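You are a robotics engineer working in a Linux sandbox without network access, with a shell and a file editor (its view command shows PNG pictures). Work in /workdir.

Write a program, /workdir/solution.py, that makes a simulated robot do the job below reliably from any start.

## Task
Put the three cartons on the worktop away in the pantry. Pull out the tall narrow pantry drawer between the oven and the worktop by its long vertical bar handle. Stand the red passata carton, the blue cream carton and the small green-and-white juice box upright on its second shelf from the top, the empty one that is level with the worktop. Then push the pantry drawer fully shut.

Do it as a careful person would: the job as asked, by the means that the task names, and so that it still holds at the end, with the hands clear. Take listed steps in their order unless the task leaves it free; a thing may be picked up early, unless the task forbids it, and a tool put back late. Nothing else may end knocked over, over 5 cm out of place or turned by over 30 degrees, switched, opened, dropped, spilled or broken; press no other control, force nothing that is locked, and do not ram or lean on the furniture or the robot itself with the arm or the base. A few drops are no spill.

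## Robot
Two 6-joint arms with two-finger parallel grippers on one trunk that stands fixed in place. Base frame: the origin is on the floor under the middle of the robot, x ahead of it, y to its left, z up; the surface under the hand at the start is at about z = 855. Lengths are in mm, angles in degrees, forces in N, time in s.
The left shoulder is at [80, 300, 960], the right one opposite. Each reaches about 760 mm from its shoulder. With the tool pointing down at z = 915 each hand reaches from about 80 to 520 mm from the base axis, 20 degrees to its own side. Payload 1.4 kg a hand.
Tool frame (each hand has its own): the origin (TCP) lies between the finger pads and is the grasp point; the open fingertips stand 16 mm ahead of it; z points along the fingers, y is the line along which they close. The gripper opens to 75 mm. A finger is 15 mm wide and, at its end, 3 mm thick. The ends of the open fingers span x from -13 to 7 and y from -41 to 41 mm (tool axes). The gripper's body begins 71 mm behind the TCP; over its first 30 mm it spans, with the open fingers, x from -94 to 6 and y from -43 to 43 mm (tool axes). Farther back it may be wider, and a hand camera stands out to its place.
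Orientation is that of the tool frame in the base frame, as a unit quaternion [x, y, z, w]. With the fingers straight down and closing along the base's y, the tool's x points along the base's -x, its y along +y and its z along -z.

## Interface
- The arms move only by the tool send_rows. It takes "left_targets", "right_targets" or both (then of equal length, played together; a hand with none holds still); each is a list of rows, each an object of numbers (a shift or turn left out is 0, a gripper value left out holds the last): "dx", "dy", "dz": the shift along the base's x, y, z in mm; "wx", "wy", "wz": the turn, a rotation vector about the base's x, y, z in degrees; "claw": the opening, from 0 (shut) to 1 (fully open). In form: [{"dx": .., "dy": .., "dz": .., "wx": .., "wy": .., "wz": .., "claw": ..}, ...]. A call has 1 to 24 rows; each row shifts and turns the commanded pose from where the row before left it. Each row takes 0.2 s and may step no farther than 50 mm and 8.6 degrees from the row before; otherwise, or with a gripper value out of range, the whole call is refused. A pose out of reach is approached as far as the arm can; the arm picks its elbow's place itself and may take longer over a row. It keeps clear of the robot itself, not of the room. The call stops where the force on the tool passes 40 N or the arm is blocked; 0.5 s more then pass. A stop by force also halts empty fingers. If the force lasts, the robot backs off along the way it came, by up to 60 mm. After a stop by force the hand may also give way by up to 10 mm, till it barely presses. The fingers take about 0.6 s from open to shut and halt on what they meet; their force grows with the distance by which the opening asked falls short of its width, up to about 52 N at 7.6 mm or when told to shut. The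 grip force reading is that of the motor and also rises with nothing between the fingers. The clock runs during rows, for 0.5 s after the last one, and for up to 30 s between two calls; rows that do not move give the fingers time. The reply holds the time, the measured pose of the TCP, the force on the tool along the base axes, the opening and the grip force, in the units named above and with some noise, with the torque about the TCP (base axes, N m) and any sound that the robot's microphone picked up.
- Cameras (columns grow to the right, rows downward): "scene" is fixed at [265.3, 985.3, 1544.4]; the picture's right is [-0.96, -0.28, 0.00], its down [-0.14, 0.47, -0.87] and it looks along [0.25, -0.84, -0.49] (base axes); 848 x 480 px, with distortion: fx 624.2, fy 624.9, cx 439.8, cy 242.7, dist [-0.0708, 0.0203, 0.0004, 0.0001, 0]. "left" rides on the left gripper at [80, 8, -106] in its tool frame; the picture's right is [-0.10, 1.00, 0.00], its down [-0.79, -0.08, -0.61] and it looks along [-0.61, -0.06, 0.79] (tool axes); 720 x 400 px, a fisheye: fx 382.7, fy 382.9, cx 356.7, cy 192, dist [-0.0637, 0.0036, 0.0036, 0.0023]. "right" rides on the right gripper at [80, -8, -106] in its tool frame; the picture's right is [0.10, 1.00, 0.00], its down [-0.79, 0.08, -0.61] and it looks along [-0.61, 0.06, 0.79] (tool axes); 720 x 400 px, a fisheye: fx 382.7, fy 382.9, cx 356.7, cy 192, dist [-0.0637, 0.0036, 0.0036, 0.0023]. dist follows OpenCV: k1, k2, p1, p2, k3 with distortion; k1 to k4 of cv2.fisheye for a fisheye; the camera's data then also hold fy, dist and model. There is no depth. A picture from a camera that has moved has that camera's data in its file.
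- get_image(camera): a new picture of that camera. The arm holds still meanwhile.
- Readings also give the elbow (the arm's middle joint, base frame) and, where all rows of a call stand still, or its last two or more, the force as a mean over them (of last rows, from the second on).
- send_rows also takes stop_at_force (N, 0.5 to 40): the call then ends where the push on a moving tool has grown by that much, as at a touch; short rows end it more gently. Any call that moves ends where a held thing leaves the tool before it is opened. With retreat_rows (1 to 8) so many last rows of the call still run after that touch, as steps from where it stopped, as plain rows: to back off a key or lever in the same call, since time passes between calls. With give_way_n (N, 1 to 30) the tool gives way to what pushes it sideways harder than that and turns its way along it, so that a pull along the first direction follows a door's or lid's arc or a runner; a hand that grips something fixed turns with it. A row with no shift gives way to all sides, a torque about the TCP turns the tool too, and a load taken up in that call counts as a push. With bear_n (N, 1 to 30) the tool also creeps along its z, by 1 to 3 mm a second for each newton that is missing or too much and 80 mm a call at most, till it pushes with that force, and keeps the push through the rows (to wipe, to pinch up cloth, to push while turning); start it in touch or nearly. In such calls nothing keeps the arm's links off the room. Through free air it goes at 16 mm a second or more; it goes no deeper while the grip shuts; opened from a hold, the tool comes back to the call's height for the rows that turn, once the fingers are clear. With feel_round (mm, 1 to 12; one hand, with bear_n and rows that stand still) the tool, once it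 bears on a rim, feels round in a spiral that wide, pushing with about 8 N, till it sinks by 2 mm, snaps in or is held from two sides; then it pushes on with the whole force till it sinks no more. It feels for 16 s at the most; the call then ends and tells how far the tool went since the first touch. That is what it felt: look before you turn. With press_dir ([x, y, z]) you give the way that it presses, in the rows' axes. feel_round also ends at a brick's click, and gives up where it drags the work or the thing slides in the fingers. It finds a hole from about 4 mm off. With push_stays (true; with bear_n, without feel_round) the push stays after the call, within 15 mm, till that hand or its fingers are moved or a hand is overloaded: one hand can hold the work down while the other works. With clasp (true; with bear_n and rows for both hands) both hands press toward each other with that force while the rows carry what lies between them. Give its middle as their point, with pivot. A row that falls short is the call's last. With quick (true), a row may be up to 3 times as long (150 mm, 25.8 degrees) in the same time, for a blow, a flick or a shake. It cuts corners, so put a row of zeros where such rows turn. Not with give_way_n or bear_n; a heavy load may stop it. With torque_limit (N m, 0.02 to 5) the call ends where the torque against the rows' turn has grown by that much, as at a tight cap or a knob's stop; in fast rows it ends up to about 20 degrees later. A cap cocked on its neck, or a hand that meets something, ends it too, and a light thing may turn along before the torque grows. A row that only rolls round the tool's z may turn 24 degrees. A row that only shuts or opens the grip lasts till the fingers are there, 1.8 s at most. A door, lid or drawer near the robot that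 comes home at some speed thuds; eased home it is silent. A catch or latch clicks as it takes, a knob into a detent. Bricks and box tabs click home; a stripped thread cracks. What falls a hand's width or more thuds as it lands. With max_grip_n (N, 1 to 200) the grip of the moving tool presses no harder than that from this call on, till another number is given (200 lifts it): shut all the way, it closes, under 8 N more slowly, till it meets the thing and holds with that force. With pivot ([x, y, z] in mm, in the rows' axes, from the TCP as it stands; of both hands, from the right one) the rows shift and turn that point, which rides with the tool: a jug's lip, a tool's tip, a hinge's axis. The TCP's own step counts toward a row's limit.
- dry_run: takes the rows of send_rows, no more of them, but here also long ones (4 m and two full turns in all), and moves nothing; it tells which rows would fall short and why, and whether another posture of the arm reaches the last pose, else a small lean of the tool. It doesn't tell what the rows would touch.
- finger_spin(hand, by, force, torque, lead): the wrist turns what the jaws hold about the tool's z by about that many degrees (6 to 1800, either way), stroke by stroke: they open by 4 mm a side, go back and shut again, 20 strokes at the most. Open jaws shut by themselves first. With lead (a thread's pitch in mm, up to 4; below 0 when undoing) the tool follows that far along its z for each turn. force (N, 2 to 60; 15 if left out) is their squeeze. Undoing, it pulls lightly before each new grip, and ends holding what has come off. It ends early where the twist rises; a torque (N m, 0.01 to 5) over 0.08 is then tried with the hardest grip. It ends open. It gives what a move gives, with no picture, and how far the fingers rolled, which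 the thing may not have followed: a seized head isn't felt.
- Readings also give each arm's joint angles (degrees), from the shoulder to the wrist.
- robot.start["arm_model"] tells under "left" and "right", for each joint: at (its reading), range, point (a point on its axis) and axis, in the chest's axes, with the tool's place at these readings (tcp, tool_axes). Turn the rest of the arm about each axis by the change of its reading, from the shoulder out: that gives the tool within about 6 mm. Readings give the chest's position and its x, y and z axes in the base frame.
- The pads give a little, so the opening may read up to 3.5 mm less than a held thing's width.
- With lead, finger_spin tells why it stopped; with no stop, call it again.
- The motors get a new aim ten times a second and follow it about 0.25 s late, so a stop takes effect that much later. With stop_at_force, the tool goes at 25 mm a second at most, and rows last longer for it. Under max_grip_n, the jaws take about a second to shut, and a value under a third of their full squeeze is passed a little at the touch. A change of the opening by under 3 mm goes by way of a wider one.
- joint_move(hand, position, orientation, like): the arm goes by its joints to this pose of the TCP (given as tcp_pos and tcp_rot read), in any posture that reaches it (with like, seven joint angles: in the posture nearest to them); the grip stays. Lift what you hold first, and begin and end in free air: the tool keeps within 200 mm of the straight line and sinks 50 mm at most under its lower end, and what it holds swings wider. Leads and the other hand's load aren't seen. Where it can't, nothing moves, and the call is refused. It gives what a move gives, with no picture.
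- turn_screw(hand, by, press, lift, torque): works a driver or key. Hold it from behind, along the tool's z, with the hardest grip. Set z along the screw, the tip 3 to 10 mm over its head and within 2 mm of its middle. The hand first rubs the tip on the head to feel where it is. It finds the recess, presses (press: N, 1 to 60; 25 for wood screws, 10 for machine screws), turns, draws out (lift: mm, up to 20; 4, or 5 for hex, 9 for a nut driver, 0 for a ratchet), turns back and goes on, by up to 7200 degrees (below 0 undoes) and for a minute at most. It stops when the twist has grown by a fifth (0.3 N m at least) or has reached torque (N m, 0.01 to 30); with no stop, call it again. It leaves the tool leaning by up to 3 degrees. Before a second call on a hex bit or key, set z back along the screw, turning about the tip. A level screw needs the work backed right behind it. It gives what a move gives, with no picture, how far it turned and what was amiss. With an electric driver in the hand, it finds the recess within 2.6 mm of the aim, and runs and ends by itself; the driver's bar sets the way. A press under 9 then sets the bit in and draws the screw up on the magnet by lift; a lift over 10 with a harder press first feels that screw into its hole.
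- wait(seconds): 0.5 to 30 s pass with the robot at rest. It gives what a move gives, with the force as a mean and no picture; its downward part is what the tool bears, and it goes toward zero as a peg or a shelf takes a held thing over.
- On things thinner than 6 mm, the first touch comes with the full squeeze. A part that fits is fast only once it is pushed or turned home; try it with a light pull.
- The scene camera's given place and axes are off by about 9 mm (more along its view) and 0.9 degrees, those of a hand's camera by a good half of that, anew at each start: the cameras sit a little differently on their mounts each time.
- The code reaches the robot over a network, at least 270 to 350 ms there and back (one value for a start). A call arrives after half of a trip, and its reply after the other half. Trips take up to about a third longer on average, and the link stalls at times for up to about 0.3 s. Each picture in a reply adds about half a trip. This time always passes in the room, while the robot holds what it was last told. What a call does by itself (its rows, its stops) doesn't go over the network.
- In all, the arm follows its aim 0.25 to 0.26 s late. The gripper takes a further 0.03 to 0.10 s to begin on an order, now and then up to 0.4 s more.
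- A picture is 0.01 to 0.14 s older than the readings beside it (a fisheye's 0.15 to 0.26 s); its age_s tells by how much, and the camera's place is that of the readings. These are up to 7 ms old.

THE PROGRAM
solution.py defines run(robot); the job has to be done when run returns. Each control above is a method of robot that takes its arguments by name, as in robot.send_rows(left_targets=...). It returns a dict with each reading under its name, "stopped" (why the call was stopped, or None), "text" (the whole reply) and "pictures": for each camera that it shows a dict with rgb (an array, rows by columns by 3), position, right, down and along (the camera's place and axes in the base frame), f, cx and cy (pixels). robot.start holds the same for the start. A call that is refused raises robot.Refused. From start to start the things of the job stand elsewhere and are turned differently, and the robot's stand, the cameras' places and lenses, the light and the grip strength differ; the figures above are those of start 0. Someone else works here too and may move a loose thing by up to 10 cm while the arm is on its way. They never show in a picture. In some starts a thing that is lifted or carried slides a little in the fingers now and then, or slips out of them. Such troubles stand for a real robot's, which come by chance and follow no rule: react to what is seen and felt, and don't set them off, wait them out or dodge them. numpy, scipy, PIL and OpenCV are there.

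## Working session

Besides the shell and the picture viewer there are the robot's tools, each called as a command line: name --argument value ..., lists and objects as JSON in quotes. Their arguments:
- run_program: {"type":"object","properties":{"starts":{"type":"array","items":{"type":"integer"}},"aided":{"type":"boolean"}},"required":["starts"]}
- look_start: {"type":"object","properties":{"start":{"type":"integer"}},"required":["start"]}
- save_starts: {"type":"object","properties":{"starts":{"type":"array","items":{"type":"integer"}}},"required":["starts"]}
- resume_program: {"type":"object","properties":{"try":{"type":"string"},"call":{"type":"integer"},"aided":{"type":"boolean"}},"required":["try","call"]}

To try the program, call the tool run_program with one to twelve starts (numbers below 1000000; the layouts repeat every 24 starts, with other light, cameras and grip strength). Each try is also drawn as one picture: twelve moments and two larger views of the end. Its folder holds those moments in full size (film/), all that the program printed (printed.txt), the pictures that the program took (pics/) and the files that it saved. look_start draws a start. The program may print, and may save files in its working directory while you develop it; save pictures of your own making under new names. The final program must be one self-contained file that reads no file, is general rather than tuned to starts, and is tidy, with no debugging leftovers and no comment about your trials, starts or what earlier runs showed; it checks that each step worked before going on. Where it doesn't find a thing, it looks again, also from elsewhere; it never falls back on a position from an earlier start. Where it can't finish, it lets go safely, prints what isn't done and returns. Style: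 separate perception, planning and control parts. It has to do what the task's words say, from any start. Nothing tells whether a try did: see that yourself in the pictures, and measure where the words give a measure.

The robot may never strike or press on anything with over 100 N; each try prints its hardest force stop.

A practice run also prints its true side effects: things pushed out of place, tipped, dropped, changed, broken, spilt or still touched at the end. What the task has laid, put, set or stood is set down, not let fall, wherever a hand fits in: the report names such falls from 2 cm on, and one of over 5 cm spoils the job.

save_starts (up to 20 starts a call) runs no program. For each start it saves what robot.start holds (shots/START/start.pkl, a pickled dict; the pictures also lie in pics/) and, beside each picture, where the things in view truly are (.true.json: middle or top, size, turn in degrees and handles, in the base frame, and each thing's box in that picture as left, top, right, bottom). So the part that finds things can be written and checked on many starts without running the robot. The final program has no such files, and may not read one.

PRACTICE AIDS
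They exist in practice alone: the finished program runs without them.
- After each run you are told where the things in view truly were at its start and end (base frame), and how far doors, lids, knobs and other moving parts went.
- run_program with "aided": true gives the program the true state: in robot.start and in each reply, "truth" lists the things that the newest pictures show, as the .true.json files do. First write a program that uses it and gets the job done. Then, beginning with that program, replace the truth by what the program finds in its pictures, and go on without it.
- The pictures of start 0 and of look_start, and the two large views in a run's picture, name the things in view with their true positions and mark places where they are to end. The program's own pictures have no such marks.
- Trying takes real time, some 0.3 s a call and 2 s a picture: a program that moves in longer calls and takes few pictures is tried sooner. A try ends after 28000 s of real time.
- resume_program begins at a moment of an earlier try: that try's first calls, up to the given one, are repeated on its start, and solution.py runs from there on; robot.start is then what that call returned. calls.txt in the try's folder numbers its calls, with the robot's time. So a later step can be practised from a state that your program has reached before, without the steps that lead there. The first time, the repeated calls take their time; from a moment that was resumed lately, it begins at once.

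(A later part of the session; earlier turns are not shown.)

```bash
cd /workdir && ls && wc -l src/*.py
```

```text
build.sh
dev
pics
runs
shots
solution.py
src
start0
tab.py
   306 src/a_geometry.py
   736 src/b_perception.py
   470 src/c_planning.py
   151 src/d_control.py
   465 src/e_job.py
  2128 total
```

```bash
cd /workdir && cat src/c_planning.py
```

```text
# ======================================================================================================
# Planning
# ======================================================================================================

METRIC = np.array([1, 1, 1, 3.5, 3.5])
LEAST_GAP, LEAST_SLACK = 4.0, 1.0
CARRY_LIFT, BAR_GRIP, BAR_DEPTH, BAR_STANDOFF = 35.0, 46.0, 5.0, 65.0
SOLID_BLOCKS = len(fixed_blocks() + pantry_blocks(0))
OVER_WORKTOP = block((WALL, WORKTOP_FRONT), (172, 1000), (WORKTOP, WORKTOP + 135))
SKEWS = (0, -5, 5, -10, 10, -16, 16, -22, 22)
RELAY_COST, LID_COST, EASY_COST = 10.0, 12.0, 28.0


def gap_cost(gap):
    return np.where(gap < LEAST_GAP, np.inf, 12 * np.exp((LEAST_GAP - np.maximum(gap, 0)) / 7))


def slack_cost(slack):
    return np.where(slack < LEAST_SLACK, np.inf, 5 * np.exp((LEAST_SLACK - np.maximum(slack, 0)) / 6))


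def backed_off(pose, distance):
    """The pose, drawn back along its fingers."""
    shift = -tool_frame(pose).R[..., 2] * distance
    return pose + np.concatenate([shift, np.zeros(shift.shape[:-1] + (2,))], -1)


@dataclass(frozen=True)
class Hold:
    """How a carton sits in the fingers: they head `twist` off its x with this pitch,
    and the TCP is `height` over its foot and `back` short of its middle."""
    kind: Kind
    twist: float
    pitch: float
    height: float
    back: float
    by_lid: bool = False

    @property
    def depth(self):
        return LID_RADIUS if self.by_lid else self.kind.half_y if self.twist else self.kind.half_x

    @property
    def width(self):
        return 2 * (LID_RADIUS if self.by_lid else self.kind.half_x if self.twist else self.kind.half_y)

    @property
    def opening(self):
        """How far the fingers open to take the hold."""
        return self.width + 22 if self.by_lid else FULL_GRIP

    @property
    def release(self):
        return min(self.opening, self.width + 24)

    @property
    def rise(self):
        """The fingers come down on the carton's top beside the lid, and lift off it again."""
        return np.array([0, 0, 14.0 * self.by_lid, 0, 0])

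    def clear(self, pose):
        """Where the hand comes from to take the hold at this pose, or goes to leave it."""
        return backed_off(pose, self.standoff) + self.rise

    def pose(self, u, v, z, heading, tilt=0):
        """The hand's pose with the carton's foot at (u, v, z) and its top leaning toward the hand by `tilt`."""
        R = spin(2, heading) @ spin(1, -np.asarray(tilt))
        tcp = stack(u, v, z) + (R @ stack(-self.back, 0, self.height)[..., None])[..., 0]
        return stack(*np.moveaxis(tcp, -1, 0), heading, self.pitch - tilt)

    def place(self, pose):
        """Where the carton is with the hand at this pose."""
        foot = (tool_frame(pose) @ self.carton()).p
        return stack(*np.moveaxis(foot, -1, 0), pose[..., 3] - self.twist)

    def carton(self):
        """The carton's frame in the tool frame."""
        return tool_frame(self.pose(0, 0, 0, self.twist)).inverse()

    def load(self):
        spheres = carton_spheres(self.kind)
        return np.c_[self.carton().out(spheres[:, :3]), spheres[:, 3]]

    @cached_property
    def spheres(self):
        return np.concatenate([hand_spheres(self.width), self.load()])

    @cached_property
    def standoff(self):
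        """How far the hand must draw back to be clear of the carton."""
        distances = np.arange(40, 160, 10.0)
        fingers = hand_spheres(0)
        tools = tool_frame(backed_off(self.pose(0, 0, 0, np.full(len(distances), self.twist)),
                                      distances[:, None]))
        gap = gaps(tools.out(fingers[:, :3]), fingers[:, 3], thing_blocks(self.kind, np.zeros(4))).min(1)
        return distances[np.argmax(gap > 22)]

    @cached_property
    def cost(self):
        """Low where the grip is near the centre of mass and the palm is clear of the carton."""
        load = self.load()
        palm = (load[:, 2] - load[:, 3]).min() + 64
        if self.by_lid:
            return LID_COST + self.back / 2
        sway = abs(self.back) / 6 + max(0.0, self.kind.height * 0.52 - self.height) / 6
        return float(gap_cost(palm + 3)) + sway + max(0.0, self.height - self.kind.height + 32) / 6


@cache
def holds_of(kind):
    """Holds on the body, and on the lid for a carton that offers no two faces."""
    holds = [Hold(kind, twist, pitch, kind.height - below, back * (kind.half_y if twist else kind.half_x))
             for twist, pitch, below, back in itertools.product(
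                 (0, 90), (8, 15, 21, 26, 32, 42, 56, 72, 88), (66, 57, 47, 36, 25), (0, 0.25, 0.5))]
    holds += [Hold(kind, twist, pitch, kind.height + 10 + min(pitch, 35) / 5, back, by_lid=True)
              for twist, (pitch, back) in itertools.product(
                  range(0, 180, 15), ((-4, 7), (0, 4), (10, 0), (25, 0), (45, 0)))]
    return [hold for hold in holds if hold.width < FULL_GRIP - 15 and hold.cost < 8 + LID_COST * hold.by_lid]


def worktop_places(kind):
    """Places along the worktop's front to set a carton down on, and a cost for being near the edge."""
    inset, v, yaw = grid((0, 12, 30, 60, 110, 170), np.arange(240, 720, 40), np.arange(0, 180, 15)).T
    reach = np.abs(np.cos(np.radians(yaw))) * kind.half_x + np.abs(np.sin(np.radians(yaw))) * kind.half_y
    return stack(WORKTOP_FRONT - 8 - reach - inset, v, WORKTOP, yaw), 3 * np.exp(-inset / 10)


@dataclass
class Move:
    """A planned part of the job: poses to go through in straight lines, and what that costs."""
    cost: float = np.inf
    side: str = None
    hold: Hold = None
    poses: np.ndarray = None

    @property
    def possible(self):
        return np.isfinite(self.cost)

    @property
    def style(self):
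        return self.side, self.hold.kind, self.hold.twist, self.hold.pitch


def cheapest(moves):
    return min(moves, key=lambda move: move.cost, default=Move())


class Space:
    """What one arm can do among a set of obstacles."""

    def __init__(self, side, chain, blocks):
        self.side, self.chain, self.blocks = side, chain, blocks

    def gap(self, readings, spheres):
        """The least distance from the obstacles, and of the hand from its own upper arm."""
        *links, tool = self.chain.links(readings)
        arm = np.concatenate([link.out(part[:, :3]) for link, part in zip(links, LINK_SPHERES)], -2)
        hand = tool.out(spheres[:, :3])
        own = block((0, 0), (0, 0), (-30, UPPER_ARM[2]), 42)
        return np.min([gaps(arm, np.concatenate(LINK_SPHERES)[:, 3], self.blocks).min(-1),
                       gaps(hand, spheres[:, 3], self.blocks).min(-1),
                       gaps(links[0].into(hand), spheres[:, 3], [own]).min(-1)], 0)

    def margins(self, poses, spheres):
        readings = self.chain.readings(tool_frame(poses))
        return self.gap(readings, spheres), self.chain.slack(readings)

    def costs(self, stages, cost=0.0, keep=None):
        """The cost of candidates that each pass through all stages (poses, spheres on the tool).
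        With `keep`, only so many of the best are followed from one stage to the next."""
        readings = [self.chain.readings(tool_frame(poses)) for poses, _ in stages]
        cost = cost + 2 * slack_cost(np.min([self.chain.slack(q) for q in readings], 0))
        for q, (_, spheres) in zip(readings, stages):
            alive = np.flatnonzero(np.isfinite(cost))
            if not len(alive):
                break
            cost[alive] += gap_cost(self.gap(q[alive], spheres))
            if keep:
                cost[np.argsort(cost)[keep:]] = np.inf
        return cost

    def around(self, turn, radius, z, swing, pitch):
        """Poses given by their direction and distance from the arm's base."""
        turn = turn + self.chain.ahead
        u, v = self.chain.base.p[:2]
        return stack(u + radius * np.cos(np.radians(turn)), v + radius * np.sin(np.radians(turn)),
                     z, turn + swing, pitch)

    def route(self, start, goal, spheres, level=False):
        """Poses that lead clear of everything from start to goal; `level` keeps a load from tipping."""
        rng = np.random.default_rng(0)
        ends = np.array([start, goal])
        end_gaps, end_slacks = self.margins(ends, spheres)

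        def usable(poses, margin):
            gap, slack = self.margins(poses, spheres)
            away = np.linalg.norm((poses[:, None] - ends) * METRIC, axis=2)
            return ((gap > np.minimum(margin, (end_gaps - 3 + away * 0.15).min(1)))
                    & (slack > np.minimum(3, (end_slacks - 1.5 + away * 0.02).min(1))))

        def passable(a, b, margin):
            poses = np.linspace(a, b, int(np.linalg.norm((b - a) * METRIC) / 12) + 2)
            steps = np.diff(self.chain.readings(tool_frame(poses)), axis=0)
            return np.abs(steps).max() < 12 and usable(poses, margin).all()

        for margin, count in ((30, 600), (20, 1500), (12, 3000), (6, 6000)):
            if passable(start, goal, margin):
                return ends[1:]
            line = start + (goal - start) * rng.choice([0, 1, *np.linspace(0, 1, 9)], (count, 1))
            spread = rng.choice([25, 60, 130, 220], (count, 1)) / METRIC * [1, 1, 0.6, 0.8, 0.5 * (not level)]
            nodes = line + rng.normal(size=(count, 5)) * spread
            nodes = nodes[nodes[:, 2] > ends[:, 2].min() - 5]
            nodes = np.concatenate([ends, nodes[usable(nodes, margin + 3)][:700]])
            path = shortest_path(nodes, lambda a, b: passable(a, b, margin))
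            if path is not None:
                return path
        raise Trouble(f"no free way for the {self.side} arm")


def shortest_path(nodes, passable):
    """A short way from the first node to the second. Links are only tested once a way needs them."""
    lengths = np.linalg.norm((nodes[:, None] - nodes) * METRIC, axis=2)
    weights = np.where(lengths <= np.sort(lengths, 1)[:, :20][:, -1:], lengths ** 1.2 + 20, 0)
    weights = np.maximum(weights, weights.T)
    tested = {}
    while len(tested) < 500:
        before = dijkstra(weights, indices=0, return_predecessors=True)[1]
        if before[1] < 0:
            return None
        way = [1]
        while way[0]:
            way.insert(0, before[way[0]])
        for i, j in zip(way, way[1:]):
            if (i, j) not in tested:
                tested[i, j] = passable(nodes[i], nodes[j])
            if not tested[i, j]:
                weights[i, j] = weights[j, i] = 0
        if all(tested[link] for link in zip(way, way[1:])):
            short = []
            while len(way) > 1:
                skip = next(k for k in range(len(way) - 1, 0, -1) if k == 1 or passable(nodes[way[0]], nodes[way[k]]))
                way = way[skip:]
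                short.append(way[0])
            return nodes[short]
    return None


class Planner:
    """Plans for the world as it is known at one moment."""

    def __init__(self, layout, places):
        self.robot, self.opening, self.places = layout.robot, max(layout.opening, 0.0), places
        self.chains, self.mounts = {side: layout.chain(side) for side in SIDES}, layout.mounts
        self.shelf_moves = {}

    def space(self, side, without=None, opening=None, extra=()):
        opening = self.opening if opening is None else opening
        blocks = fixed_blocks() + pantry_blocks(opening) + keep_out_blocks(opening) + trunk_blocks(self.robot)
        if without != "bar":
            blocks.append(block((opening, opening), (0, 0), (231, 1418), BAR_RADIUS))
        for kind, place in self.places.items():
            if kind != without:
                blocks += thing_blocks(kind, place + [(opening - self.opening) * on_shelf(place), 0, 0, 0])
        return Space(side, self.chains[side], blocks + list(extra))

    def park(self, side):
        """A folded pose, turned aside from the work and from wherever the drawer may go."""
        space = self.space(side, extra=[block((0, TRAVEL + 20), (-150, 150), (0, 1450))])
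        turns = np.arange(0, 110, 10)
        poses = space.around(turns * SIDES[side], 300, 1120, 0, 40)
        gap, slack = space.margins(poses, hand_spheres(FULL_GRIP))
        return poses[np.argmin(np.abs(turns - 70) / 10 - gap + slack_cost(slack))]

    def viewpoint(self, space, lens, targets, near, earlier=(), distance=450):
        """A pose well clear of everything, not far from `near`, whose camera sees many of the targets from
        about this distance and is turned otherwise than at the earlier poses."""
        rng = np.random.default_rng(len(earlier))
        poses = space.around(*rng.uniform((-100, 180, 900, -55, 5), (100, 680, 1230, 55, 85), (9000, 5)).T)
        cameras = tool_frame(poses) @ self.mounts[space.side]
        local = cameras.into(targets)
        ranges = np.linalg.norm(local, axis=-1)
        shown = sample(cv2.blur(lens.free, (41, 41), borderType=cv2.BORDER_CONSTANT), lens.pixels(local))
        shown = shown * np.exp(-np.log(ranges / distance) ** 2)
        cost = np.linalg.norm((poses - near) * METRIC, axis=1) / 150
        for pose in earlier:
            cost += 6 * np.exp(-np.linalg.norm((poses - pose) * METRIC, axis=1) / 150)
        slack = space.chain.slack(space.chain.readings(tool_frame(poses)))
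        best = np.argsort(cost + slack_cost(slack - 4) - 20 * shown.mean(1))[:600]
        gap, slack = space.margins(poses[best], hand_spheres(FULL_GRIP))
        eyes = np.repeat(cameras.p[best], len(targets), 0)
        paths = free_path(eyes, unit(np.tile(targets, (len(best), 1)) - eyes), space.blocks[:SOLID_BLOCKS])
        shown = shown[best] * (paths.reshape(len(best), -1) > ranges[best] - 15)
        cost = cost[best] + slack_cost(slack - 4) + gap_cost(gap - 26) - 20 * shown.mean(1)
        if not np.isfinite(cost).any():
            raise Trouble(f"no free viewpoint for the {space.side} hand")
        return poses[best[np.argmin(cost)]]

    # ---- the drawer

    def stroke(self, side, openings, whole):
        """Poses that hold the bar at each opening, with a pose clear of the bar at either end.
        Unless `whole`, the stroke may stop short where going on would be awkward."""
        chain, fingers = self.chains[side], hand_spheres(BAR_GRIP)
        grips = grid((940, 1010, 1080), (0, 12), np.arange(100, 261, 5))
        headings = chain.unwound(grips[:, 2])
        change = np.abs(headings[:, None] - headings)
        turning = np.where((grips[:, None, :2] == grips[:, :2]).all(2) & (change < 6), change / 15, np.inf)
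        best, ways, total = Move(), None, None
        for step, opening in enumerate(openings):
            if step and not whole and not self.drawer_fits(opening):
                break
            space = self.space(side, "bar", opening)
            poses = backed_off(stack(opening, 0, grips[:, 0], headings, grips[:, 1]), -BAR_DEPTH)
            clear = backed_off(poses, BAR_STANDOFF)
            holding = space.costs([(poses, fingers)]) / 4 + np.abs(grips[:, 2] - 180) / 300
            leaving = space.costs([(clear, fingers)]) + 2 * holding
            if step == 0:
                ways, total = np.stack([clear, poses], 1), leaving + np.abs(grips[:, 0] - 1010) / 70
            else:
                before = np.argmin(total + turning, 1)
                ways = np.concatenate([ways[before], poses[:, None]], 1)
                total = (total + turning).min(1) + holding
            i = np.argmin(total + leaving)
            if step == len(openings) - 1 or not whole:
                cost = total[i] + leaving[i] + (openings[-1] - opening) * 0.3
                best = cheapest([best, Move(cost, side, None, np.r_[ways[i], clear[i:i + 1]])])
        return best

    def drawer_fits(self, opening):
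        """Whether the drawer, pulled out so far, stays clear of the robot's trunk."""
        front = beads([(-58, -140, 835), (-58, 140, 835), (-58, 0, 835), (0, 0, 835), (0, 0, 960)], 8, 15)
        return gaps(front[:, :3] + [opening, 0, 0], front[:, 3], trunk_blocks(self.robot)).min() > 12

    def pull(self, sides=SIDES):
        openings = np.linspace(self.opening, TRAVEL - 15, 35)
        return cheapest(self.stroke(side, openings, False) for side in sides)

    def push(self, sides=SIDES):
        openings = np.linspace(self.opening, 0, int(self.opening / 12.5) + 2)
        return cheapest(self.stroke(side, openings, True) for side in sides)

    # ---- the cartons

    def grasps(self, space, hold, places, skews=(0,), lift=(0, 0, CARRY_LIFT)):
        """For each place, the cost and the poses (clear, grasp, lifted) of the best way to take this hold."""
        options = grid((0, 180), [skew for skew in skews if abs(skew) < 6 or not hold.by_lid])
        u, v, z, yaw = places.T[:, :, None]
        heading = space.chain.unwound(yaw + hold.twist + options.sum(1))
        grasp = hold.pose(u, v, z, heading).reshape(-1, 5)
        clear, lifted = hold.clear(grasp), grasp + [*lift, 0, 0]
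        skew = np.radians(np.abs(options[:, 1]))
        spare = hold.opening / 2 - hold.width / 2 * np.cos(skew) - hold.depth * np.sin(skew)
        cost = np.tile(gap_cost(spare + 2) - gap_cost(spare.max() + 2) + np.degrees(skew) / 6, len(places))
        fingers = hand_spheres(hold.opening)
        cost = space.costs([(grasp, fingers), (clear, fingers), (lifted, hold.spheres)], cost)
        cost = cost.reshape(len(places), -1)
        best = np.arange(len(places)) * len(options) + cost.argmin(1)
        return cost.min(1), np.stack([clear, grasp, lifted], 1)[best]

    def picks(self, kind, sides=SIDES, holds=None):
        """Ways to take the carton from where it stands and lift it clear of what it touches, the best first."""
        moves, place, spheres = [], self.places[kind], carton_spheres(kind)
        dodges = grid((0, -14, 14), (0, -14, 14), [0])
        for side in sides:
            space = self.space(side, kind)
            lifts = dodges + np.r_[4 * unit(space.chain.base.p[:2] - place[:2]), CARRY_LIFT]
            room = gaps(upright(place).out(spheres[:, :3]) + lifts[:, None], spheres[:, 3], space.blocks, 14).min(1)
            lift = lifts[np.argmax(room - np.linalg.norm(dodges, axis=1) / 10)]
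            for hold in holds or holds_of(kind):
                cost, poses = self.grasps(space, hold, place[None], SKEWS, lift)
                if np.isfinite(cost[0]):
                    moves.append(Move(cost[0] + hold.cost, side, hold, poses[0]))
        return sorted(moves, key=lambda move: move.cost)

    def shelve(self, side, hold):
        """Poses (outside, over the rail, inside, low, down, clear) that stand the held carton on the shelf.
        It may go in foot first, which keeps the hand from under the shelf above."""
        if hold.by_lid or hold.pitch > 50:
            return Move()
        key = (side, hold.kind, hold.width, hold.pitch, hold.height, hold.back)
        if key not in self.shelf_moves:
            self.shelf_moves[key] = self.search_shelf(side, hold)
        return replace(self.shelf_moves[key], hold=hold)

    def search_shelf(self, side, hold):
        space = self.space(side, hold.kind)
        u, inset, heading, style = grid(np.arange(0, self.opening - 95, 15), (9, 18, 32, 60),
                                        np.arange(-150, -29, 10), (0, 1, 2)).T
        lift, tilt = np.array([(70, 0), (78, 12), (86, 24)])[style.astype(int)].T
        reach = np.abs(np.sin(np.radians(heading))) * hold.depth + np.abs(np.cos(np.radians(heading))) * hold.width / 2
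        v = RAIL_SIDE - 4 - reach - inset
        outside, over, inside = (hold.pose(u, at, SHELF + lift, heading, tilt)
                                 for at in (RAIL_SIDE + reach + 35, RAIL_SIDE, v))
        low, down = hold.pose(u, v, SHELF + 22, heading), hold.pose(u, v, SHELF, heading)
        clear, fingers = hold.clear(down), hand_spheres(hold.release)
        stages = [(down, fingers), (low, hold.spheres), (inside, hold.spheres), (over, hold.spheres),
                  ((inside + low) / 2, hold.spheres), (outside, hold.spheres), (clear, fingers)]
        cost = space.costs(stages, self.crowding(hold, u) + tilt / 12, keep=240)
        i = np.argmin(cost)
        return Move(cost[i], side, hold, np.array([outside[i], over[i], inside[i], low[i], down[i], clear[i]]))

    def crowding(self, hold, u):
        """The cost of leaving too little of the shelf to the cartons still to come."""
        shelved = [place[0] for place in self.places.values() if on_shelf(place)]
        ends = np.sort(stack(-60, *shelved, u, self.opening - 45), 1)
        stretches, to_come = np.diff(ends, axis=1), len(CARTONS) - 1 - len(shelved)
        if not to_come:
            return np.zeros(len(u))
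        spacing = -np.sort(-np.concatenate([stretches / (n + 2) for n in range(to_come)], 1), 1)[:, to_come - 1]
        return 10 * np.exp((82 - spacing) / 10)

    def direct(self, picks):
        """The best of these picks for going straight on to the shelf."""
        best = Move()
        for pick in picks:
            if pick.cost < best.cost:
                total = pick.cost + self.shelve(pick.side, pick.hold).cost
                best = cheapest([best, replace(pick, cost=total)])
        return best

    def onward(self, kind):
        """Places on the worktop, with the cost of bringing the carton from each of them to the shelf."""
        places, risks = worktop_places(kind)
        total = np.full(len(places), np.inf)
        for side in SIDES:
            space = self.space(side, kind)
            rated = [(hold.cost + self.shelve(side, hold).cost, hold) for hold in holds_of(kind) if hold.pitch < 40]
            rated.sort(key=lambda pair: pair[0])
            for cost, hold in rated:
                if cost < total.min() + 3:
                    total = np.minimum(total, cost + self.grasps(space, hold, places)[0])
        total += risks
        best = np.argsort(total)[:150]
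        best = best[np.isfinite(total[best])]
        return places[best], total[best]

    def set_aside(self, side, hold, onward):
        """Poses (lifted, down, clear) that stand the held carton where it can be taken anew."""
        places, costs = onward
        if not len(places):
            return Move()
        cost, poses = self.grasps(self.space(side, hold.kind), hold, places)
        i = np.argmin(cost + costs)
        return Move(cost[i] + costs[i], side, hold, poses[i, ::-1])

    def relayed(self, picks, onward):
        """The best of these picks for setting the carton down somewhere better."""
        best = Move()
        for pick in picks[:40]:
            total = pick.cost + self.set_aside(pick.side, pick.hold, onward).cost + RELAY_COST
            best = cheapest([best, replace(pick, cost=total)])
        return best

    def next_pick(self, kinds, missed):
        """The best pick of any of these cartons in a style that has not missed, and the places
        to set the carton down on if it cannot go straight to the shelf."""
        picks = {kind: [pick for pick in self.picks(kind) if pick.style not in missed] for kind in kinds}
        direct = {kind: self.direct(picks[kind]) for kind in kinds}
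        for kind in sorted(kinds, key=lambda kind: (direct[kind].cost, cheapest(picks[kind]).cost)):
            if picks[kind] and direct[kind].cost > EASY_COST:
                onward = self.onward(kind)
                relayed = self.relayed(picks[kind], onward)
                if relayed.cost < direct[kind].cost:
                    return relayed, onward
            if direct[kind].possible:
                return direct[kind], None
        return Move(), None
```

```bash
cd /workdir && cat src/e_job.py
```

```text
# ======================================================================================================
# The job
# ======================================================================================================

PANTRY_MARKS = grid([PANTRY_FRONT + 10], (-230, -145, 0, 165), (880, 1100, 1440))
CORNER_MARKS = np.array([(0, 0, 750), (0, 0, 1000), (-40, 160, 750), (-40, 160, 1000), (-40, -145, 875),
                         (-90, 180, 860), (-90, 400, 860), (-90, 400, 677), (-350, 180, 865)], float)
WORKTOP_MARKS = grid((-480, -360, -240, -130), (210, 330, 450, 570, 690), [WORKTOP + 60])
MARKS_AROUND = grid((-50, 0, 50), (-50, 0, 50), (20, 120))
LANDING_PUSH, HOME_PUSH = 3.0, 24.0  # N
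CATCH_REACH, SHUT_WITHIN, LEAST_KITCHEN_SCORE = 40.0, 6.0, 90.0


def other_side(side):
    return "left" if side == "right" else "right"


class Job:
    """The steps of the job and what is known so far. A step that may have to be repeated says whether it is done."""

    def __init__(self, robot):
        self.rig = Rig(robot)
        self.arms = self.rig.arms
        self.start = {camera: self.rig.view(camera, robot.start["pictures"]) for camera in ("scene", *SIDES)}
        self.layout, self.things, self.doubted, self.lost = None, {}, set(), set()
        self.held, self.faces, self.missed, self.shut = {}, {}, set(), True
        self.parked, self.watched = set(), {side: [] for side in SIDES}

    # ---- looking

    @property
    def places(self):
        return {kind: seen.place for kind, seen in self.things.items()}

    @property
    def left_over(self):
        return [kind for kind in CARTONS if not (self.known(kind) and on_shelf(self.places[kind]))]

    def known(self, kind):
        return kind in self.things and kind not in self.doubted

    def planner(self):
        return Planner(self.layout, self.places)

    def look(self, camera):
        """A finder for a new picture, from whose edges the layout has learnt."""
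        view = self.rig.view(camera)
        if camera != "scene":
            view.mask_hand(self.layout.mounts[camera], self.arms[camera].width)
        return self.study(view)

    def study(self, view):
        background = view
        if view.camera in self.held:
            load = self.layout.mounts[view.camera].into(self.held[view.camera].load()[:, :3])
            background = changed(view, free=view.free * ~view.outline(load))
        blocks = [row for kind, place in self.places.items() for row in thing_blocks(kind, place)]
        self.layout = self.layout.fitted(background, blocks)
        screens = self.layout.screens(view) + rail_blocks(self.layout.opening, 10)
        return Finder(view, self.layout.frame(view), screens)

    def note_things(self, finder):
        """Update the cup and the cartons still to be dealt with from a picture, and return their sightings."""
        held = [hold.kind for hold in self.held.values()]
        kinds = [kind for kind in (*self.left_over, CUP) if kind not in held]
        sightings = find_things(finder, kinds, self.places)
        for kind in kinds:
            alone = finder
            for other, place in self.places.items():
                alone = alone if other == kind else alone.without(other, place)
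            if kind in self.things and not on_shelf(self.places[kind]) and alone.lacks(kind, self.places[kind]):
                del self.things[kind]
            if kind in sightings:
                self.note(kind, sightings[kind])
        return sightings

    def note(self, kind, seen):
        """A place is known once a sighting is sure or two agree, and in doubt once a fair one disagrees."""
        both = kind in self.things and merged(self.things[kind], seen, 1.5 if self.known(kind) else 6)
        if both or seen.sure:
            self.things[kind] = both or seen
            self.doubted.discard(kind)
            self.lost.discard(kind)
        elif not self.known(kind):
            self.things[kind] = seen
            self.doubted.add(kind)
        elif seen.shown > 0.5:
            self.doubted.add(kind)

    def watch(self, side, targets, near=None, distance=450, anew=True):
        """Bring a hand's camera to bear on the targets."""
        self.park(other_side(side))
        space = self.space(side, extra=[OVER_WORKTOP])
        near = self.pose(side) if near is None else near
        pose = self.planner().viewpoint(space, self.start[side], targets, near, self.watched[side] * anew, distance)
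        self.watched[side].append(pose)
        self.travel(side, pose, high=True)

    # ---- moving about

    def pose(self, side):
        chain = self.layout.chain(side)
        return chain.pose(chain.tool(self.arms[side].aim))

    def tool(self, side):
        return self.layout.chain(side).tool(self.arms[side].readings)

    def space(self, side, extra=()):
        other = other_side(side)
        arm = self.layout.chain(other).blocks(self.arms[other].readings)
        return self.planner().space(side, extra=[*extra, *arm])

    def go(self, side, poses, pace, free=True):
        self.parked.discard(side)
        self.arms[side].follow(self.layout.chain(side), poses, pace, free)

    def travel(self, side, goal, high=False):
        """Go round all obstacles to the goal; if `high`, over anything that may stand on the worktop."""
        hold, start = self.held.get(side), self.pose(side)
        spheres = hold.spheres if hold else hand_spheres(round(self.arms[side].width))
        space = self.space(side, extra=[OVER_WORKTOP] * high)
        if high and space.margins(np.array([start, goal]), spheres)[0].min() < 5:
            space = self.space(side)
        self.go(side, space.route(start, goal, spheres, level=bool(hold)), CARRY_PACE if hold else FREE_PACE)

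    def park(self, side):
        if side not in self.parked:
            self.travel(side, self.planner().park(side), high=True)
            self.parked.add(side)

    # ---- finding everything

    def lift_hands(self):
        """Lift both hands over what stands on the worktop, with their cameras looking ahead."""
        for arm in self.arms.values():
            poses = arm.chain.pose(arm.tool) + [[0, 0, 90, 0, 0], [0, 0, 170, 0, -32]]
            arm.follow(arm.chain, poses, CARRY_PACE)
        self.parked.add("right")
        return True

    def get_bearings(self):
        """Recognise the kitchen in the first pictures, or else in new ones from any camera."""
        mounts = {side: self.arms[side].chain.tool(self.start[side].readings[side]).inverse() @ self.start[side].given
                  for side in SIDES}
        for side in SIDES:
            self.start[side].mask_hand(mounts[side], FULL_GRIP)
        best = LEAST_KITCHEN_SCORE
        for view in itertools.chain([self.start["scene"]], map(self.rig.view, ("scene", "right", "left"))):
            if view.camera != "scene":
                view.mask_hand(mounts[view.camera], FULL_GRIP)
            for guess in find_kitchen(view, mounts)[:5]:
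                others = [other for other in self.start.values() if other.camera != view.camera]
                score = reduce(Layout.fitted, others, guess).score
                if score > best:
                    best, self.layout = score, guess.loosened("robot", (18, 18, 0.5))
            if best > 2 * LEAST_KITCHEN_SCORE:
                break
        return self.layout is not None

    def survey(self):
        """Learn the errors of both arms from views of the kitchen, and note what stands on the worktop."""
        self.calibrate("left", [PANTRY_MARKS, CORNER_MARKS] * 2)
        views = self.calibrate("right", [WORKTOP_MARKS, PANTRY_MARKS, CORNER_MARKS, WORKTOP_MARKS])
        self.park("right")
        self.note_things(self.look("scene"))
        for view in (views[0], views[-1]):
            self.note_things(self.study(view))
        return True

    def calibrate(self, side, subjects):
        views = []
        for targets in subjects:
            self.watch(side, targets)
            views.append(self.rig.view(side))
        mount = self.layout.mounts[side] = fit_mount(side, self.layout.mounts[side], views)
        for view in views + [self.start[side]]:
            view.mask_hand(mount, FULL_GRIP)
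        self.layout = self.layout.calibrated(views + [self.start[side]])
        return views

    def look_for(self, kind):
        """Look for a carton where it was last known to be, then all over the worktop, from several sides."""
        busy = "right" if "left" in self.parked else "left"
        for attempt, side in enumerate((busy, "right", "right", "left", "right")):
            place = self.places.get(kind)
            if place is not None and (attempt == 0 or on_shelf(place)):
                self.watch(side, place[:3] + MARKS_AROUND, distance=330)
            else:
                self.watch(side, WORKTOP_MARKS)
            for camera in (side, "scene"):
                self.note_things(self.look(camera))
                if self.known(kind):
                    return
        self.lost.add(kind)

    def locate(self):
        """Find the cartons whose places are unknown or in doubt. Returns those that stand on the worktop."""
        for kind in CARTONS:
            if not self.known(kind) and kind not in self.lost:
                self.look_for(kind)
        return [kind for kind in self.left_over if self.known(kind)]

    # ---- the drawer

    def take_bar(self, plan):
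        """Grip the handle bar for the stroke that plan(planner) gives, and return that stroke."""
        move = plan(self.planner())
        if not move.possible:
            raise Trouble("no arm can work the pantry drawer")
        side, arm = move.side, self.arms[move.side]
        self.park(other_side(side))
        self.travel(side, move.poses[0], high=True)
        arm.grip(BAR_GRIP)
        self.look(side)
        move = plan(self.planner(), [side])
        if not move.possible:
            raise Trouble(f"the {side} arm cannot work the pantry drawer")
        self.travel(side, move.poses[0])
        with suppress(Blocked):
            self.go(side, move.poses[1:2], FINE_PACE)
            arm.settle(4)
            if abs(arm.grip(0) - 2 * BAR_RADIUS) < 6:
                return move
        arm.grip(BAR_GRIP)
        self.go(side, move.poses[:1], FINE_PACE)
        self.layout = self.layout.opened(self.layout.opening, 25)
        self.look(side)
        raise Trouble("the fingers did not catch the pantry's handle")

    def slide_drawer(self, side, poses):
        """Move the drawer by its bar, slowly near its catch."""
        for slow, stretch in itertools.groupby(poses, key=lambda pose: pose[0] < CATCH_REACH):
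            self.go(side, list(stretch), HOME_PACE if slow else DRAWER_PACE, free=False)

    def push_home(self, side):
        """Push on in small steps. Returns whether the catch has clicked or the drawer goes no farther."""
        for _ in range(6):
            home = self.arms[side].clicked
            self.go(side, [self.pose(side) - [4, 0, 0, 0, 0]], HOME_PACE, free=False)
            if home or (self.layout.robot.R @ self.arms[side].force)[0] > HOME_PUSH:
                return True
        return self.arms[side].clicked

    def leave_bar(self, side):
        """Let go of the handle bar and measure how far the drawer is open."""
        arm, before = self.arms[side], self.layout.opening
        bar = (self.tool(side) @ Frame((0, 0, -BAR_DEPTH))).p
        self.layout = self.layout.opened(max(bar[0], 0), 40 if arm.empty else 8)
        for seen in self.things.values():
            seen.place[0] += on_shelf(seen.place) * (self.layout.opening - before)
        arm.grip(BAR_GRIP)
        self.go(side, backed_off(self.pose(side), BAR_STANDOFF), FINE_PACE)
        self.look(side)
        self.look("scene")

    def open_pantry(self):
        move = self.take_bar(Planner.pull)
        self.shut = False
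        with suppress(Blocked):
            self.slide_drawer(move.side, move.poses[2:-1])
        self.leave_bar(move.side)
        return self.layout.opening > move.poses[-2, 0] - 35

    def shut_pantry(self):
        move = self.take_bar(Planner.push)
        self.arms[move.side].clicked = home = False
        with suppress(Blocked):
            self.slide_drawer(move.side, move.poses[2:-1])
            home = self.push_home(move.side)
        self.leave_bar(move.side)
        self.shut = (home or self.arms[move.side].clicked) and self.layout.opening < SHUT_WITHIN
        return self.shut

    # ---- the cartons

    def replanned(self, pick):
        """The same hold, planned for where the carton is now known to be."""
        kind = pick.hold.kind
        return cheapest(self.planner().picks(kind, [pick.side], [pick.hold]) if self.known(kind) else [])

    def approach(self, pick):
        """Come up to the carton, looking on the way, and return the corrected pick."""
        side, kind = pick.side, pick.hold.kind
        worst = self.replanned(pick).cost + 8
        self.watch(side, self.places[kind][:3] + MARKS_AROUND, pick.poses[0] + [0, 0, 100, 0, 15], 280, anew=False)
        self.arms[side].grip(pick.hold.opening)
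        self.note_things(self.look(side))
        pick, lookout = self.replanned(pick), self.pose(side)
        for tolerance in (25, 25, 35):
            if pick.cost > worst:
                break
            self.travel(side, pick.poses[0])
            if kind not in self.note_things(self.look(side)):
                self.doubted.add(kind)
            pick = self.replanned(pick)
            if pick.cost <= worst and np.linalg.norm((pick.poses[0] - self.pose(side)) * METRIC) < tolerance:
                return pick
        self.travel(side, lookout)
        raise Trouble(f"the {kind.name} does not stand as expected")

    def take(self, pick):
        """Shut the fingers on the carton, note how it sits in them and lift it."""
        side, hold, arm = pick.side, pick.hold, self.arms[pick.side]
        clear, grasp, lifted = pick.poses
        try:
            self.go(side, [clear, grasp + hold.rise], FINE_PACE)
            arm.settle()
            if hold.by_lid:
                self.go(side, [grasp], HOME_PACE, free=False)
            if abs(arm.grip(0) - hold.width - 2) > 7:
                raise Blocked(f"the fingers did not catch the {hold.kind.name} as planned")
        except Blocked:
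            self.doubted.add(hold.kind)
            arm.grip(hold.opening)
            self.go(side, [self.pose(side) + hold.rise, clear], FINE_PACE)
            raise
        place = self.things.pop(hold.kind).place
        self.held[side] = hold = replace(hold, twist=grasp[3] - place[3]) if hold.by_lid else hold
        finder = self.look(side)
        self.held[side] = hold = finder.gripped(hold, self.tool(side))
        self.faces[side] = HeldFace(finder, self.layout.mounts[side], hold)
        arm.bear(hold.kind.weight, hold.carton().out(np.array([[0, 0, hold.kind.height / 2]]))[0])
        self.go(side, [lifted], HOME_PACE)
        arm.settle(5)
        self.has_slid(side)

    def has_slid(self, side):
        """Look how the carton sits in the fingers. Returns whether it has slid by enough to need a new plan."""
        hold = self.held[side]
        found, match = self.faces[side].follow(self.look(side), hold)
        if match > 0.45 and np.linalg.norm(found.load() - hold.load(), axis=1).max() > 4:
            self.held[side] = found
        return self.held[side] is found

    def stand(self, side, level):
        """Lower the held carton until the surface at this level takes its weight, and let go."""
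        arm = self.arms[side]
        self.has_slid(side)
        hold, pose = self.held[side], self.pose(side)
        self.go(side, [hold.pose(*hold.place(pose)[:2], level, pose[3])], HOME_PACE, free=False)
        arm.bear(-LANDING_PUSH)
        for _ in range(4):
            pose = self.pose(side)
            sunk = pose[2] - self.tool(side).p[2]
            if abs(sunk) < 3:
                break
            self.go(side, [pose - [0, 0, sunk, 0, 0]], HOME_PACE, free=False)
        arm.bear(0)
        self.release(side, level)

    def release(self, side, level):
        """Open the fingers, draw back and see whether the carton stands at this level."""
        hold, pose = self.held.pop(side), self.pose(side)
        place = hold.place(pose)
        place[2] = level
        self.things[hold.kind] = Sighting(place, 4 * np.eye(4))
        self.doubted.add(hold.kind)
        self.arms[side].grip(hold.release)
        self.go(side, [pose + hold.rise, hold.clear(pose)], FINE_PACE)
        seen = self.look(side).standing(hold.kind, place)
        if seen.outline > 0.6:
            self.note(hold.kind, seen)

    def shelve(self, side):
        """Stand the held carton on the shelf, or set it aside if that cannot be done with the way it is held."""
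        for _ in range(4):
            move = self.planner().shelve(side, self.held[side])
            if not move.possible:
                break
            self.travel(side, move.poses[0])
            if not self.has_slid(side):
                self.go(side, move.poses[:1], FINE_PACE)
                self.arms[side].settle()
                self.go(side, move.poses[1:4], FINE_PACE * 0.8)
                return self.stand(side, SHELF)
        return self.set_aside(side, self.planner().onward(self.held[side].kind))

    def set_aside(self, side, preferred=None):
        """Stand the held carton on the worktop, on one of the preferred places if it can be done."""
        hold, planner = self.held[side], self.planner()
        for places in filter(None, (preferred, worktop_places(hold.kind))):
            move = planner.set_aside(side, hold, places)
            if move.possible:
                self.travel(side, move.poses[0])
                self.arms[side].settle()
                return self.stand(side, WORKTOP)
        raise Trouble(f"there is no free place to set the {hold.kind.name} down")

    def resume(self, side):
        """Go on with a carton whose way was cut short: it may have slid, hang by its lid or be gone."""
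        hold, pose, arm = self.held[side], self.pose(side), self.arms[side]
        level = level_under(hold.place(pose))
        if arm.empty:
            return self.release(side, level or WORKTOP)
        if arm.width < hold.width - 4:
            self.held[side] = replace(hold, pitch=pose[4], height=hold.kind.height + 12, back=5, by_lid=True)
        self.has_slid(side)
        return self.stand(side, level) if level else self.shelve(side)

    def move_cartons(self):
        """Bring one carton a stage nearer to the shelf."""
        for side in list(self.held):
            self.resume(side)
        kinds = self.locate()
        if not kinds:
            return True
        pick, onward = self.planner().next_pick(kinds, self.missed)
        if not pick.possible:
            self.doubted.update(kinds)
            self.missed.clear()
            raise Trouble("no carton can be brought to the shelf")
        self.missed.add(pick.style)
        self.take(self.approach(pick))
        self.missed.clear()
        if onward:
            self.set_aside(pick.side, onward)
        else:
            self.shelve(pick.side)
        return False

    # ---- finishing

    def empty_hands(self):
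        for side in list(self.held):
            self.set_aside(side)
        return True

    def check_shelf(self):
        """See once more that the cartons stand upright on the shelf."""
        self.doubted.update(kind for kind, place in self.places.items() if on_shelf(place))
        self.locate()
        return True

    def stand_back(self):
        for side in SIDES:
            self.park(side)
        return True

    def not_done(self):
        faults = [f"the {kind.name} was not seen upright on the shelf" for kind in self.left_over]
        return faults + ["the pantry is not shut"] * (not self.shut)


def persist(step, attempts):
    """Repeat a step until it says that it is done, and return whether it got there."""
    for _ in range(attempts):
        try:
            if step():
                return True
        except Trouble as trouble:
            print(f"Trouble: {trouble}.")
    return False


def run(robot):
    job = Job(robot)
    if persist(job.lift_hands, 1) and persist(job.get_bearings, 2):
        if persist(job.survey, 3) and persist(job.open_pantry, 5):
            persist(job.move_cartons, 24)
            if persist(job.empty_hands, 3):
                persist(job.check_shelf, 2)
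                persist(job.shut_pantry, 5)
        persist(job.stand_back, 3)
    faults = job.not_done()
    print(f"Not done: {'; '.join(faults)}." if faults else "The three cartons are put away and the pantry is shut.")
```

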